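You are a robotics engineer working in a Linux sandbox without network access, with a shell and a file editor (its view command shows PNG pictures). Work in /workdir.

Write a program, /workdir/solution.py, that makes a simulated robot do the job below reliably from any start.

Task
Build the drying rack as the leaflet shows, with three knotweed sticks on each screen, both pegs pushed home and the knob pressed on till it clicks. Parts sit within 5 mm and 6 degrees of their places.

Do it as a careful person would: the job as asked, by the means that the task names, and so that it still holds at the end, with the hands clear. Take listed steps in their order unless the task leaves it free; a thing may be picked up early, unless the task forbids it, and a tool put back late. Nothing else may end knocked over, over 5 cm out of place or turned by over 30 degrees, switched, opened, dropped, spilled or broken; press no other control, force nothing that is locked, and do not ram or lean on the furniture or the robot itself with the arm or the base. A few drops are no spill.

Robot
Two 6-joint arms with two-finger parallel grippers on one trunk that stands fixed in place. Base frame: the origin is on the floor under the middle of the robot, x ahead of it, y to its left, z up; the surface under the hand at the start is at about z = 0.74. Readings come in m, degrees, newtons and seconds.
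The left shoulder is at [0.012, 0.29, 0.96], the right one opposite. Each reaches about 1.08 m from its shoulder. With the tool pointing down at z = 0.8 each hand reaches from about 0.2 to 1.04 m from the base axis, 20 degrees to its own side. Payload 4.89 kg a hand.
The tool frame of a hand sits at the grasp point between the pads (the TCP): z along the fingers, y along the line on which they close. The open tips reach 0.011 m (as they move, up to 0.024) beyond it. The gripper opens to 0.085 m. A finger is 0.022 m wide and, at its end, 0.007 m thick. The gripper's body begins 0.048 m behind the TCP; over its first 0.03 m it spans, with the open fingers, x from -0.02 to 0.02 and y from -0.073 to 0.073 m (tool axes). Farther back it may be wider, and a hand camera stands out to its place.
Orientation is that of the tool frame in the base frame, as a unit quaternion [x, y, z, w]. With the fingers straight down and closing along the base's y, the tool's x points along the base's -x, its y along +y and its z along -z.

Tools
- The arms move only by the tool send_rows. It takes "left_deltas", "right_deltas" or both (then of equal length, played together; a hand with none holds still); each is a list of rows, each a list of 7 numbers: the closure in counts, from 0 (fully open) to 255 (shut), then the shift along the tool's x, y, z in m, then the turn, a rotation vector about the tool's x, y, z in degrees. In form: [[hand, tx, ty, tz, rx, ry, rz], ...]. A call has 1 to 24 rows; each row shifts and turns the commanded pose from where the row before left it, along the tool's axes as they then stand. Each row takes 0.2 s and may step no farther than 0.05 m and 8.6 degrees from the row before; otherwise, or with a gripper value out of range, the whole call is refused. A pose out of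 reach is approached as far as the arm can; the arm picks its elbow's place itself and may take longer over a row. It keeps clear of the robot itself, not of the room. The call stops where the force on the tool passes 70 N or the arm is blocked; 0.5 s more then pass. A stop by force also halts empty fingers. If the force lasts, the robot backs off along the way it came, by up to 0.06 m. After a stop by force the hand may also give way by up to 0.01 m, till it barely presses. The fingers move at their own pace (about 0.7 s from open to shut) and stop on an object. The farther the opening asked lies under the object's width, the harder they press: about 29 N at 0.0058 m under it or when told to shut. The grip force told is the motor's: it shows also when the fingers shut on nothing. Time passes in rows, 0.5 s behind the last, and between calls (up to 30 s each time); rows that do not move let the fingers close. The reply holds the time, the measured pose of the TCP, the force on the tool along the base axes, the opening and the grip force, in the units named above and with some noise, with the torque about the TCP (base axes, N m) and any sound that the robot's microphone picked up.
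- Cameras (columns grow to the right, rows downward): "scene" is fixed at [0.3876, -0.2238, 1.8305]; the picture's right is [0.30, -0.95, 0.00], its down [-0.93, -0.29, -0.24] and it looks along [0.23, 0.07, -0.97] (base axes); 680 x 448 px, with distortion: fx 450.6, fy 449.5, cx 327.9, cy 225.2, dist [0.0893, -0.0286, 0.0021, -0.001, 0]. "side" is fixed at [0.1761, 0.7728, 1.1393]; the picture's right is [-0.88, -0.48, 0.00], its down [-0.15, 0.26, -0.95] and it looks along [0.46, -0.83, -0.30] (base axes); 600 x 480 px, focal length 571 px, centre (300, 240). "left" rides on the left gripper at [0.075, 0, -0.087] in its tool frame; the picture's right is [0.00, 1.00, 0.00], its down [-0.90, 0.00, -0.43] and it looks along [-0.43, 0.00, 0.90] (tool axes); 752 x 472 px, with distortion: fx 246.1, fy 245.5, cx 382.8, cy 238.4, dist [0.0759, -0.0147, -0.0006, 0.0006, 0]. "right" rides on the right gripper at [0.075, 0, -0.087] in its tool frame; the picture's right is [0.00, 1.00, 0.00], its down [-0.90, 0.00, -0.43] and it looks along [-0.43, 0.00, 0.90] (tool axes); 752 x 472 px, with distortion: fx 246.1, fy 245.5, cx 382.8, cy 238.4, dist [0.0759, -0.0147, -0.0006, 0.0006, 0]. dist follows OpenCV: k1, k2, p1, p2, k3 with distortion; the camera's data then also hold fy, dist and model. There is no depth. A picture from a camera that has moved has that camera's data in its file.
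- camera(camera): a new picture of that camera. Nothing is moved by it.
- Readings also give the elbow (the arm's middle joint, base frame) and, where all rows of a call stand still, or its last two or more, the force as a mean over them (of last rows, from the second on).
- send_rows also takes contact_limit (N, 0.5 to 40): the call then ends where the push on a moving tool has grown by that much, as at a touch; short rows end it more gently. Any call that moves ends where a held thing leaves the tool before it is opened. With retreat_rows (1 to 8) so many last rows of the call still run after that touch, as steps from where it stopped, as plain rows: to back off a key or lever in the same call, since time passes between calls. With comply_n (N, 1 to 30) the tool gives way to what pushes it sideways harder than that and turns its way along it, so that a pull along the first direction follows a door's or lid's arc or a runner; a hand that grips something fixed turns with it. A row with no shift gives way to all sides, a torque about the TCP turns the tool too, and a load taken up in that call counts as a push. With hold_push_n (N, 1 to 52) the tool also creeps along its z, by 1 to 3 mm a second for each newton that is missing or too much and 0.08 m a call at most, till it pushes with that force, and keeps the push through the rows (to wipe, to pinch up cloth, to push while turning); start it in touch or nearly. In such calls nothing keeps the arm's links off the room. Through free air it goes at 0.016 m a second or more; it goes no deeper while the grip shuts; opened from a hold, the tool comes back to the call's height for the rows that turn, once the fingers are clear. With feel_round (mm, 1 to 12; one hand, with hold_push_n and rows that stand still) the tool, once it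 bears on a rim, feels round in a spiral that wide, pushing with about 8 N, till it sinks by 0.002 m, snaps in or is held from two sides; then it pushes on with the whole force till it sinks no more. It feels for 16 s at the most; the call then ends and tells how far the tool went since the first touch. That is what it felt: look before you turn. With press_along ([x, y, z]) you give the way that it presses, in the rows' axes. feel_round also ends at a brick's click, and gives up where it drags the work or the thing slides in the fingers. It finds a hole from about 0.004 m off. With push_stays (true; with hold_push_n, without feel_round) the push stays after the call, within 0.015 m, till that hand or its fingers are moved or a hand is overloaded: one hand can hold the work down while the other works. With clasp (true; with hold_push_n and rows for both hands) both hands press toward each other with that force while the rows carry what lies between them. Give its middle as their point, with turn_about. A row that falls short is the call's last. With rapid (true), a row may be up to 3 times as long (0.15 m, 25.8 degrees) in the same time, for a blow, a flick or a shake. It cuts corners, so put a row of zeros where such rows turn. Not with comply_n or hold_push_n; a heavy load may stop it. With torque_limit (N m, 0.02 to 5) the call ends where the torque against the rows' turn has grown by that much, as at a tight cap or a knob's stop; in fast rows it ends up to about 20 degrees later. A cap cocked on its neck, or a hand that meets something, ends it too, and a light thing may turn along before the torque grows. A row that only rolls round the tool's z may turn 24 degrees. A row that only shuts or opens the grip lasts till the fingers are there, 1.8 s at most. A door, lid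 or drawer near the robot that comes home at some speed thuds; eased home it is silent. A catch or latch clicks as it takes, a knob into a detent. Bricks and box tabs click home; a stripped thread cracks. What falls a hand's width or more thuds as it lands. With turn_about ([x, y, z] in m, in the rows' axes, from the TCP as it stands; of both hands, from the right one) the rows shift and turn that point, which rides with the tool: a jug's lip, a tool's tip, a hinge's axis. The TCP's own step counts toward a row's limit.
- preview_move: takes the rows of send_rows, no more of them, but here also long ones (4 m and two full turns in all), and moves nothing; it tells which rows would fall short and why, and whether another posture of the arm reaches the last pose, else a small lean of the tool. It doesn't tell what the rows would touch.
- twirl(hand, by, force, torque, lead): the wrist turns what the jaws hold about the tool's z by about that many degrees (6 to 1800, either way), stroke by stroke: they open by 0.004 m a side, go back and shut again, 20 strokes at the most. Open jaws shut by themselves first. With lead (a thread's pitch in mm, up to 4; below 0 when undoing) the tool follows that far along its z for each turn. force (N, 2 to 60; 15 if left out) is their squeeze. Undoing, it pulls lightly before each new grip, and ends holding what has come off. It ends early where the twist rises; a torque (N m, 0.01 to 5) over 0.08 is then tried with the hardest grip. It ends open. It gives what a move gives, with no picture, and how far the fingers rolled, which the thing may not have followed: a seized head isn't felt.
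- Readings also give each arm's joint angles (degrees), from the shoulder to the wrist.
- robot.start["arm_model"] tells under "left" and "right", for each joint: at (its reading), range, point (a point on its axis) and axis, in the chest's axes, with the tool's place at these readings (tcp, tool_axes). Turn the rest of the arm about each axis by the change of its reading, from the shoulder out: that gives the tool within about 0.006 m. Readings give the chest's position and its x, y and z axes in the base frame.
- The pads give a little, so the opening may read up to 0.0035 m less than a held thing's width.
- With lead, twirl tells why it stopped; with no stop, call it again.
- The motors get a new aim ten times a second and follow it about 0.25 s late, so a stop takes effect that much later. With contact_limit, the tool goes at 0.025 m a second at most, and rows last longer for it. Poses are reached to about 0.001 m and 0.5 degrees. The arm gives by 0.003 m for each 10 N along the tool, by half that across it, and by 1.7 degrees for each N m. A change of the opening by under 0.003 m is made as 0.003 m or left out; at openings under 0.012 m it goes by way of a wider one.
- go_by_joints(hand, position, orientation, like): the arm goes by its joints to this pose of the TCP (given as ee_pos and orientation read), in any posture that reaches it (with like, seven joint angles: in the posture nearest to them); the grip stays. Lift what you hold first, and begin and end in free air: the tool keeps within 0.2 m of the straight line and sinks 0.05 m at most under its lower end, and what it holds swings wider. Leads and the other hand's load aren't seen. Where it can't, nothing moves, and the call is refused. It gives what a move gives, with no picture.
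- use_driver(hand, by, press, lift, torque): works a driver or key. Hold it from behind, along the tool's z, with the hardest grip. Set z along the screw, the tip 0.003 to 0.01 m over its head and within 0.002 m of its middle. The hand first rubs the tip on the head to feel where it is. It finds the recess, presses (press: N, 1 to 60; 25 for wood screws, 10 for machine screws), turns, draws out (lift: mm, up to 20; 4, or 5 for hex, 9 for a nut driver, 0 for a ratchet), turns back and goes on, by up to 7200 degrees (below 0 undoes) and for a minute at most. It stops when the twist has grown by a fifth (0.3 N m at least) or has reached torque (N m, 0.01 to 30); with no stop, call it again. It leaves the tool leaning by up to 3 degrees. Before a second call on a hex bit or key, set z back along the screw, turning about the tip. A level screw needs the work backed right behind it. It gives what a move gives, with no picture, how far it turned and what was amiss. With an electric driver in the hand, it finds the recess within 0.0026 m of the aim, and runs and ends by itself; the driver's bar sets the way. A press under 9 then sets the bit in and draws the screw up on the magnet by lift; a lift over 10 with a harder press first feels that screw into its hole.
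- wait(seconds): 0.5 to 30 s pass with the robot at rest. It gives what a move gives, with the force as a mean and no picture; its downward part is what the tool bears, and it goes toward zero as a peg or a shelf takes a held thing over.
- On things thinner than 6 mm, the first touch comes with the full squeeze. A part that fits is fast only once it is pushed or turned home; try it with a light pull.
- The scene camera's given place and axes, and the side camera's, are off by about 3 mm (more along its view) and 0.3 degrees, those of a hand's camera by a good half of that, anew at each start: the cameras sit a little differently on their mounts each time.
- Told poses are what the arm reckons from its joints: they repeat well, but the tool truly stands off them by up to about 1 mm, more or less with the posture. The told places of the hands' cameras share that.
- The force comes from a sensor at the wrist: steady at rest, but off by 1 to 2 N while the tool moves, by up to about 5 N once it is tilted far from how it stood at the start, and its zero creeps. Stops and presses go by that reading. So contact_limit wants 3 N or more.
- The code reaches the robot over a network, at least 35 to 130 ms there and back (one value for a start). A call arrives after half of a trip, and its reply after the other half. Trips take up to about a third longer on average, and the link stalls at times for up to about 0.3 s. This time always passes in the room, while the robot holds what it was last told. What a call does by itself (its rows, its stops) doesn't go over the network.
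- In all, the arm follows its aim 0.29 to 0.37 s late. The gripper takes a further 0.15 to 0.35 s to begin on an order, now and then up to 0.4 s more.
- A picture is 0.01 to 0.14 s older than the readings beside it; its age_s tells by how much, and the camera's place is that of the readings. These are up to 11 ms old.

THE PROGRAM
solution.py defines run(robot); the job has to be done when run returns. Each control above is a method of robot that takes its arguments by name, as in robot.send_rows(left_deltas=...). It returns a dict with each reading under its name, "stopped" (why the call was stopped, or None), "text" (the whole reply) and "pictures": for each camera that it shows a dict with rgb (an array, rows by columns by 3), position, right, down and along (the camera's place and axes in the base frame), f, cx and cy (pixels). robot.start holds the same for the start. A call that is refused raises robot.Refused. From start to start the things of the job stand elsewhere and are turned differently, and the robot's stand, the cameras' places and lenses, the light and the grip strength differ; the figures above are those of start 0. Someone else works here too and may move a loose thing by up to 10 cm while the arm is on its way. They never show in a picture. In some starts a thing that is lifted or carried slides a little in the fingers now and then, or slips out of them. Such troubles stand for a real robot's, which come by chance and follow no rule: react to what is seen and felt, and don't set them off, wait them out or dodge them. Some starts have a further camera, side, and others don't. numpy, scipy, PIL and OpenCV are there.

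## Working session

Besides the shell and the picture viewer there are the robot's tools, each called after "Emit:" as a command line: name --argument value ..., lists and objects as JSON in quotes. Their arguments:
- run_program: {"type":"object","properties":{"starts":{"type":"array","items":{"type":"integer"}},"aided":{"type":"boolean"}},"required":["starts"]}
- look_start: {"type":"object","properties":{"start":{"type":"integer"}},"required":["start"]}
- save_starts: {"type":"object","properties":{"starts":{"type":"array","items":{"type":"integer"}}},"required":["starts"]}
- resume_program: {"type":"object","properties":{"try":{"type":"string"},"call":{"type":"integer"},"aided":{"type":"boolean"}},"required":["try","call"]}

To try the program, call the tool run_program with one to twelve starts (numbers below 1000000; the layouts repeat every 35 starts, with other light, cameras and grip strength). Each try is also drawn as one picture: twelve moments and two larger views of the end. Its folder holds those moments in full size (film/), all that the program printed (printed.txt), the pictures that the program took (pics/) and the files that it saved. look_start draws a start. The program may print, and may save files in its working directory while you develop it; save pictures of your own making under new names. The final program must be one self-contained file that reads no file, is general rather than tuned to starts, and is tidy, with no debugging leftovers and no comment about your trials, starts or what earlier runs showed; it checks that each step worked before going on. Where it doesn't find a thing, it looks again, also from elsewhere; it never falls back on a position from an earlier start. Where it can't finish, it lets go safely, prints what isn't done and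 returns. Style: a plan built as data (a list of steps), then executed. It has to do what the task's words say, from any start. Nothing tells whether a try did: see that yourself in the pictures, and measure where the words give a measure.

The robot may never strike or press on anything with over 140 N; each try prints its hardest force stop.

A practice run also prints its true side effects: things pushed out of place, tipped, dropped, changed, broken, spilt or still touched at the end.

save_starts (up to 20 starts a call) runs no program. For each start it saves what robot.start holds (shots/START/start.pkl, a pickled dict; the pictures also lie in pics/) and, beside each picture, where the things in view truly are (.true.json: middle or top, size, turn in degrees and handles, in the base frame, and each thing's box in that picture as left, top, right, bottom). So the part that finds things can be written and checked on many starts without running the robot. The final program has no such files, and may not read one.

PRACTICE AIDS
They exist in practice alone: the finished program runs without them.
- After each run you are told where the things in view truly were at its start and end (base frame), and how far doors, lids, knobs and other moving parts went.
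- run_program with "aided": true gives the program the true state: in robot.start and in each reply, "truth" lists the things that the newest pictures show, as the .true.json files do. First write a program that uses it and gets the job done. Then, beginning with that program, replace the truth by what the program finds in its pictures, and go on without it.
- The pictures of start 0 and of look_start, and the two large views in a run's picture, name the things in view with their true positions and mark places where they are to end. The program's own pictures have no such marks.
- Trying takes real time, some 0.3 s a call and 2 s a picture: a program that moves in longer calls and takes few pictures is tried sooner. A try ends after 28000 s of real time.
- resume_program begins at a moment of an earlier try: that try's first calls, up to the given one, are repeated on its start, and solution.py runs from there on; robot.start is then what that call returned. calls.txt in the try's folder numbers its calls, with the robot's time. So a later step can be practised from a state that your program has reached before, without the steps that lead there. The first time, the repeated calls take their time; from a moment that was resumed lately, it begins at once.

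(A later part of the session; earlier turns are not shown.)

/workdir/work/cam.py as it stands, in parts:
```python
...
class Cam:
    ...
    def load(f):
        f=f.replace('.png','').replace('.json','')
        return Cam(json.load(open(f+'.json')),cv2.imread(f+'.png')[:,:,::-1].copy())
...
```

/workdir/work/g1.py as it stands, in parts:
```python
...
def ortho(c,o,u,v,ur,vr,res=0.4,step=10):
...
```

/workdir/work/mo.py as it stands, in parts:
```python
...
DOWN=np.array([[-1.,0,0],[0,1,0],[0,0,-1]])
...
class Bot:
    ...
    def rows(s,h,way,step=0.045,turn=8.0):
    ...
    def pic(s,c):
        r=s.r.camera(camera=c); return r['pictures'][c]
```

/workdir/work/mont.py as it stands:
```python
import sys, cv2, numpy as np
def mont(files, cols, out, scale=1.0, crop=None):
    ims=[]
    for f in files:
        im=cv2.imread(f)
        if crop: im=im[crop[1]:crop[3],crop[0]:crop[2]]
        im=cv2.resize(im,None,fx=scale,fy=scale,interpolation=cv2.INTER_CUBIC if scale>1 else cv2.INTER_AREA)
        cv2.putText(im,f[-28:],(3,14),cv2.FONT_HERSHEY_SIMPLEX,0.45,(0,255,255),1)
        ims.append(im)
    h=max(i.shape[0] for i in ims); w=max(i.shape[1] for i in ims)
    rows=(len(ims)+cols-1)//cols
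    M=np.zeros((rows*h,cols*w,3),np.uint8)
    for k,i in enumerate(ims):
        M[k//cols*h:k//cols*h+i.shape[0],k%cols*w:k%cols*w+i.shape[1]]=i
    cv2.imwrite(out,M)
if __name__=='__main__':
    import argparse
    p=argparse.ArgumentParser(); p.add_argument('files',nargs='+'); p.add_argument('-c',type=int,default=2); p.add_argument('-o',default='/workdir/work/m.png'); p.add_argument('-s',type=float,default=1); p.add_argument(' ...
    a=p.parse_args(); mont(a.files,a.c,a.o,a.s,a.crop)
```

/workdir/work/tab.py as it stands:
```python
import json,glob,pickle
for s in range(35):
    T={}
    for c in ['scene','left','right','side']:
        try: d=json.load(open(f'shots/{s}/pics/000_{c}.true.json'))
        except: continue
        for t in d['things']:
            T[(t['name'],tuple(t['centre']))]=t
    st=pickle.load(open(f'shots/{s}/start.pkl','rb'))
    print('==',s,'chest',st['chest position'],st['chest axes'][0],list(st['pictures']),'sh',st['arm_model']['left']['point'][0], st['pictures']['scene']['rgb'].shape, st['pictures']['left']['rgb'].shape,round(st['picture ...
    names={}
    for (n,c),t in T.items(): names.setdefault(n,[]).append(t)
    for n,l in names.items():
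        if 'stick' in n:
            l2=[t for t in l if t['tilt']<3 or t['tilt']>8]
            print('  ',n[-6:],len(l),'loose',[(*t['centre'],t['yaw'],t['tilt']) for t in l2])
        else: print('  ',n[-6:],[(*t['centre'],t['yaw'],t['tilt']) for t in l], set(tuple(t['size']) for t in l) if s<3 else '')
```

View /workdir/work/m.png

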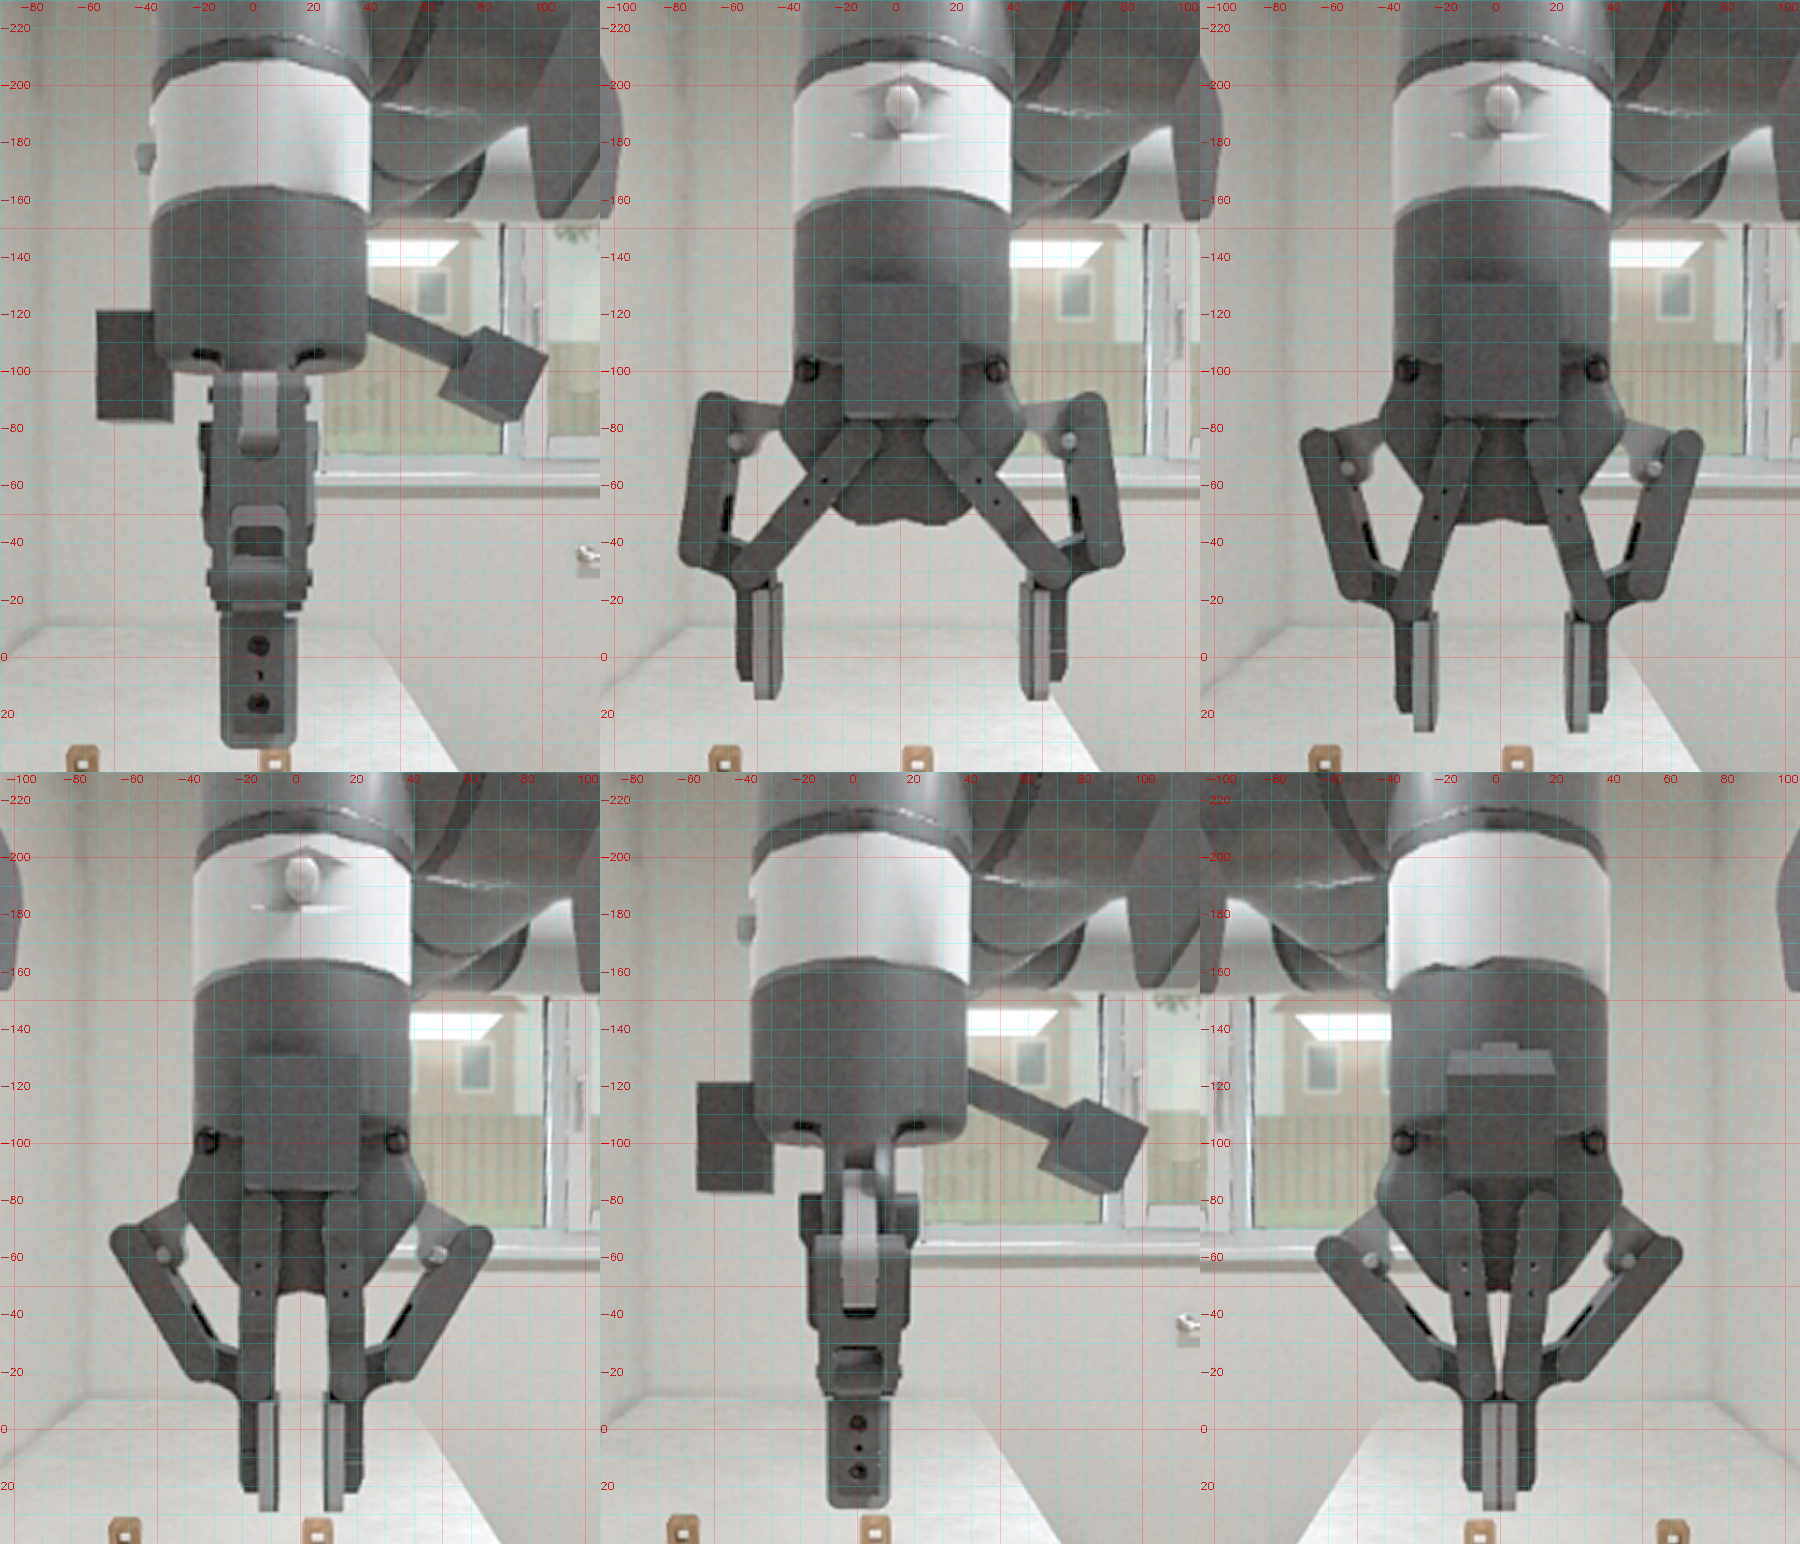

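View /workdir/work/a.png

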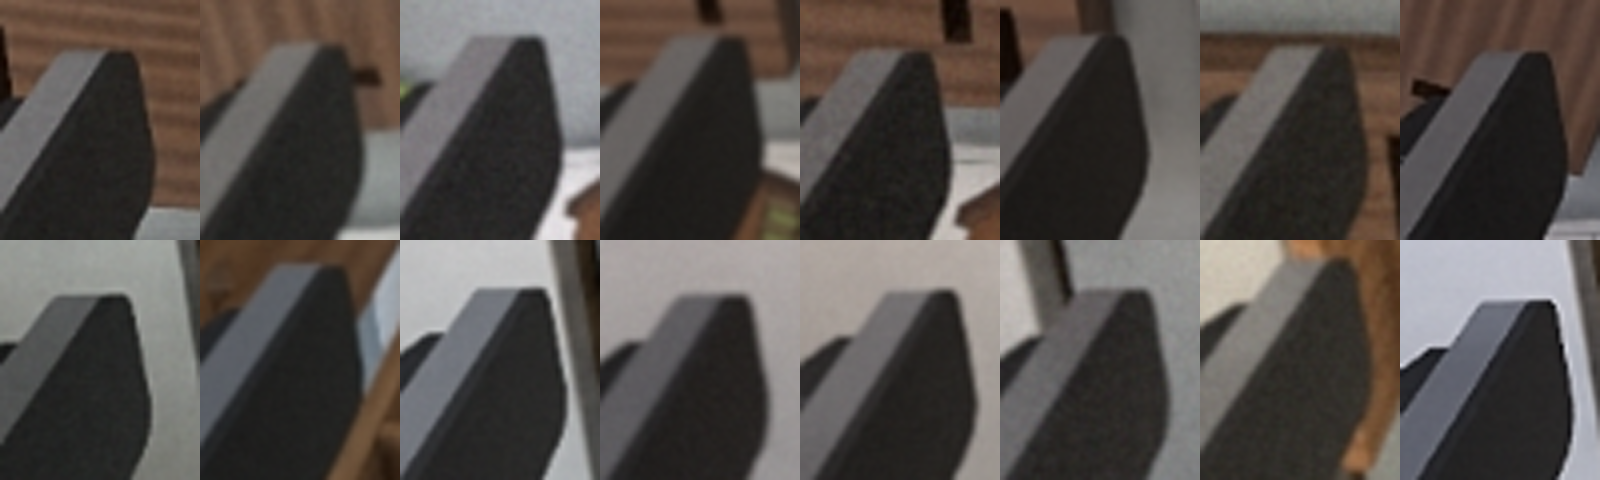

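```bash
cd /workdir
cat > work/g2.py <<'E'
import sys; sys.path.insert(0,'work')
from g1 import *
X,Y,Z=np.eye(3); D='runs/004_start0/pics/'
L=lambda n:Cam.load(D+n)
a=ortho(L('003_left'),np.array([0.73,0.15,0.762]),Y,X,(-80,80),(-80,80),0.2,5)
b=ortho(L('037_right'),np.array([0.735,-0.440+0.005,0.75]),X,-Z,(-80,80),(-205,5),0.25,5)
c=ortho(L('039_right'),np.array([0.585,-0.440+0.005,0.75]),X,-Z,(-65,65),(-205,5),0.25,5)
h=max(i.shape[0] for i in (a,b,c))
cv2.imwrite('work/m.png',np.hstack([np.pad(i,((0,h-i.shape[0]),(0,0),(0,0))) for i in (a,b,c)]))
a=ortho(L('026_left'),np.array([0.741,-0.054,0.772]),np.array([.1045,.9945,0]),np.array([.9945,-.1045,0]),(-105,105),(-70,70),0.2,5)
b=ortho(L('056_right'),np.array([0.619,-0.366,0.761]),np.array([.9998,-.0175,0]),np.array([.0175,.9998,0]),(-105,105),(-30,30),0.2,5)
cv2.imwrite('work/a.png',np.vstack([a,b]))
E
python3 work/g2.py
```

```text
(no output)
```

View /workdir/work/m.png

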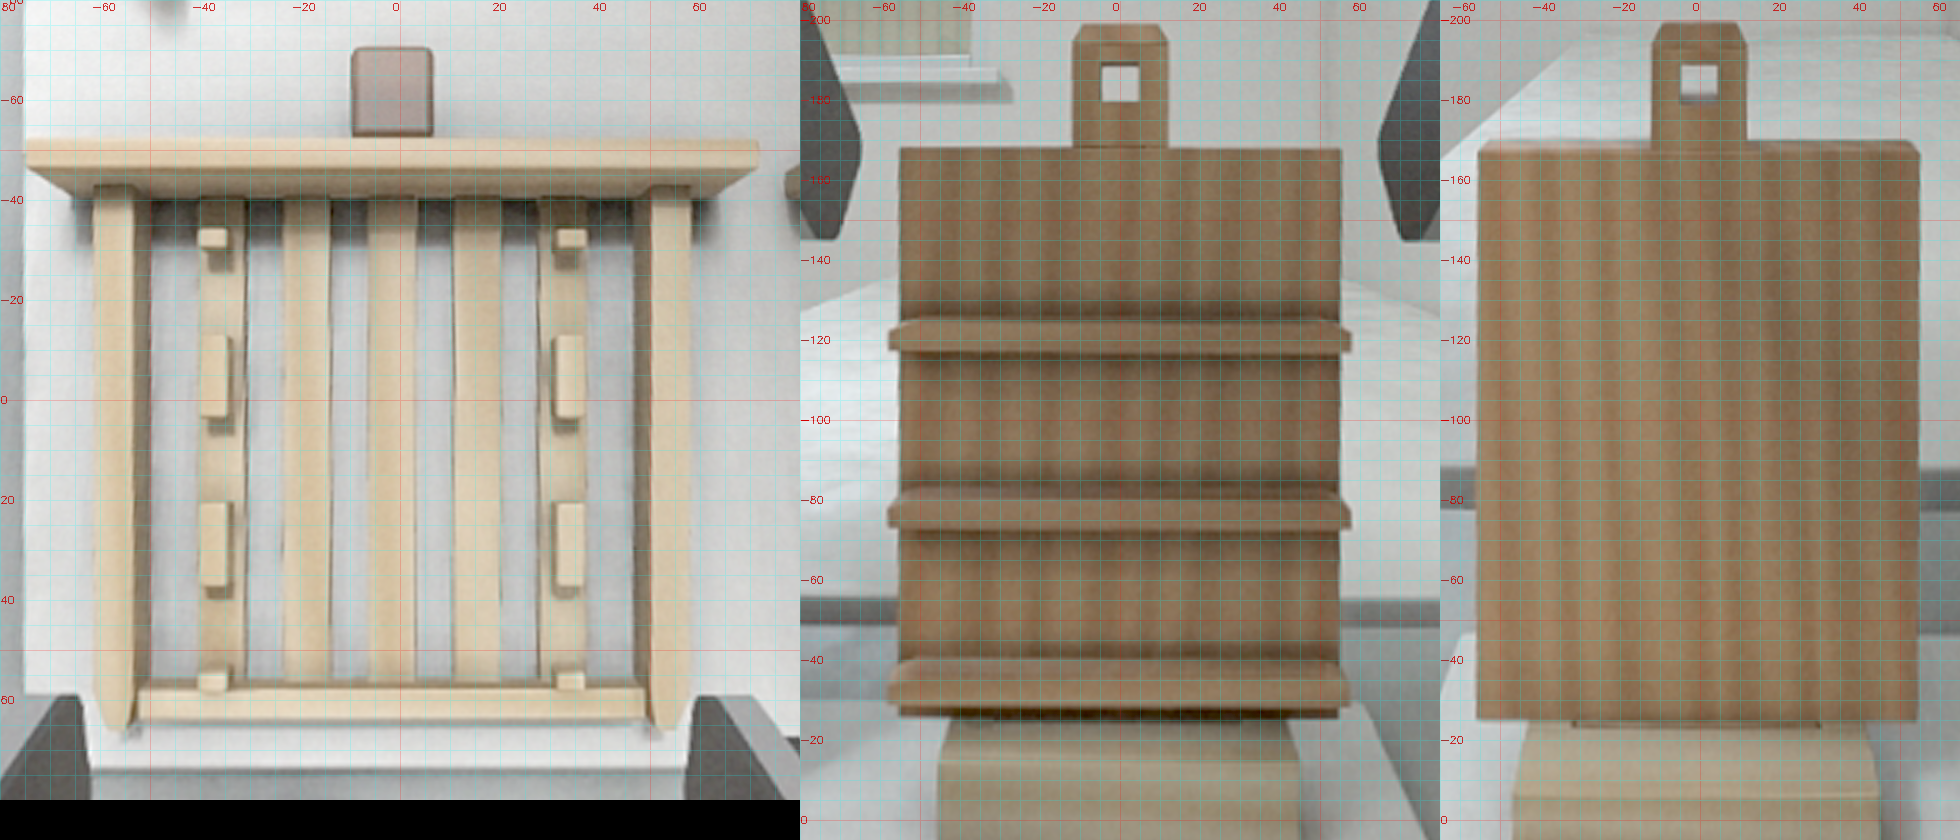

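View /workdir/work/a.png

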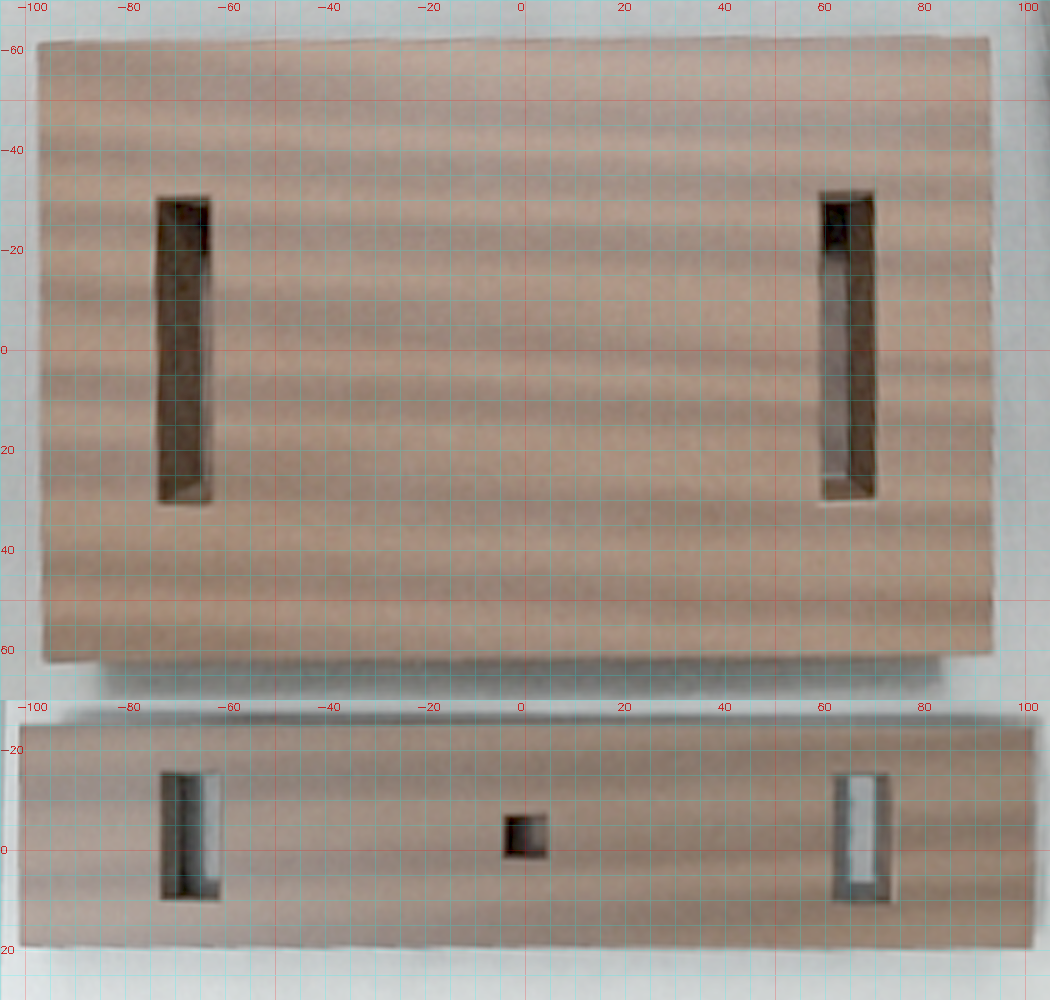

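```bash
cd /workdir
cat > solution.py <<'E'
import sys,os
sys.path.insert(0,'/workdir/work')
from mo import *
def both(b,L,R):
    l=b.rows('left',[(L,DOWN)]); r=b.rows('right',[(R,DOWN)])
    n=max(len(l),len(r)); z=[[0,0,0,0,0,0,0]]
    b.last=b.r.send_rows(left_deltas=l+z*(n-len(l)),right_deltas=r+z*(n-len(r)))
def run(robot):
    b=Bot(robot)
    both(b,[0.68,0.22,1.05],[0.68,-0.38,1.05]); b.pic('left'); b.pic('right')
    both(b,[0.46,0.22,1.05],[0.46,-0.38,1.05]); b.pic('left'); b.pic('right')
    both(b,[0.40,0.62,1.08],[0.56,-0.10,1.05]); b.pic('right')
    both(b,[0.40,0.62,1.08],[0.40,-0.66,1.08]); b.pic('scene')
E
```

```text
(no output)
```

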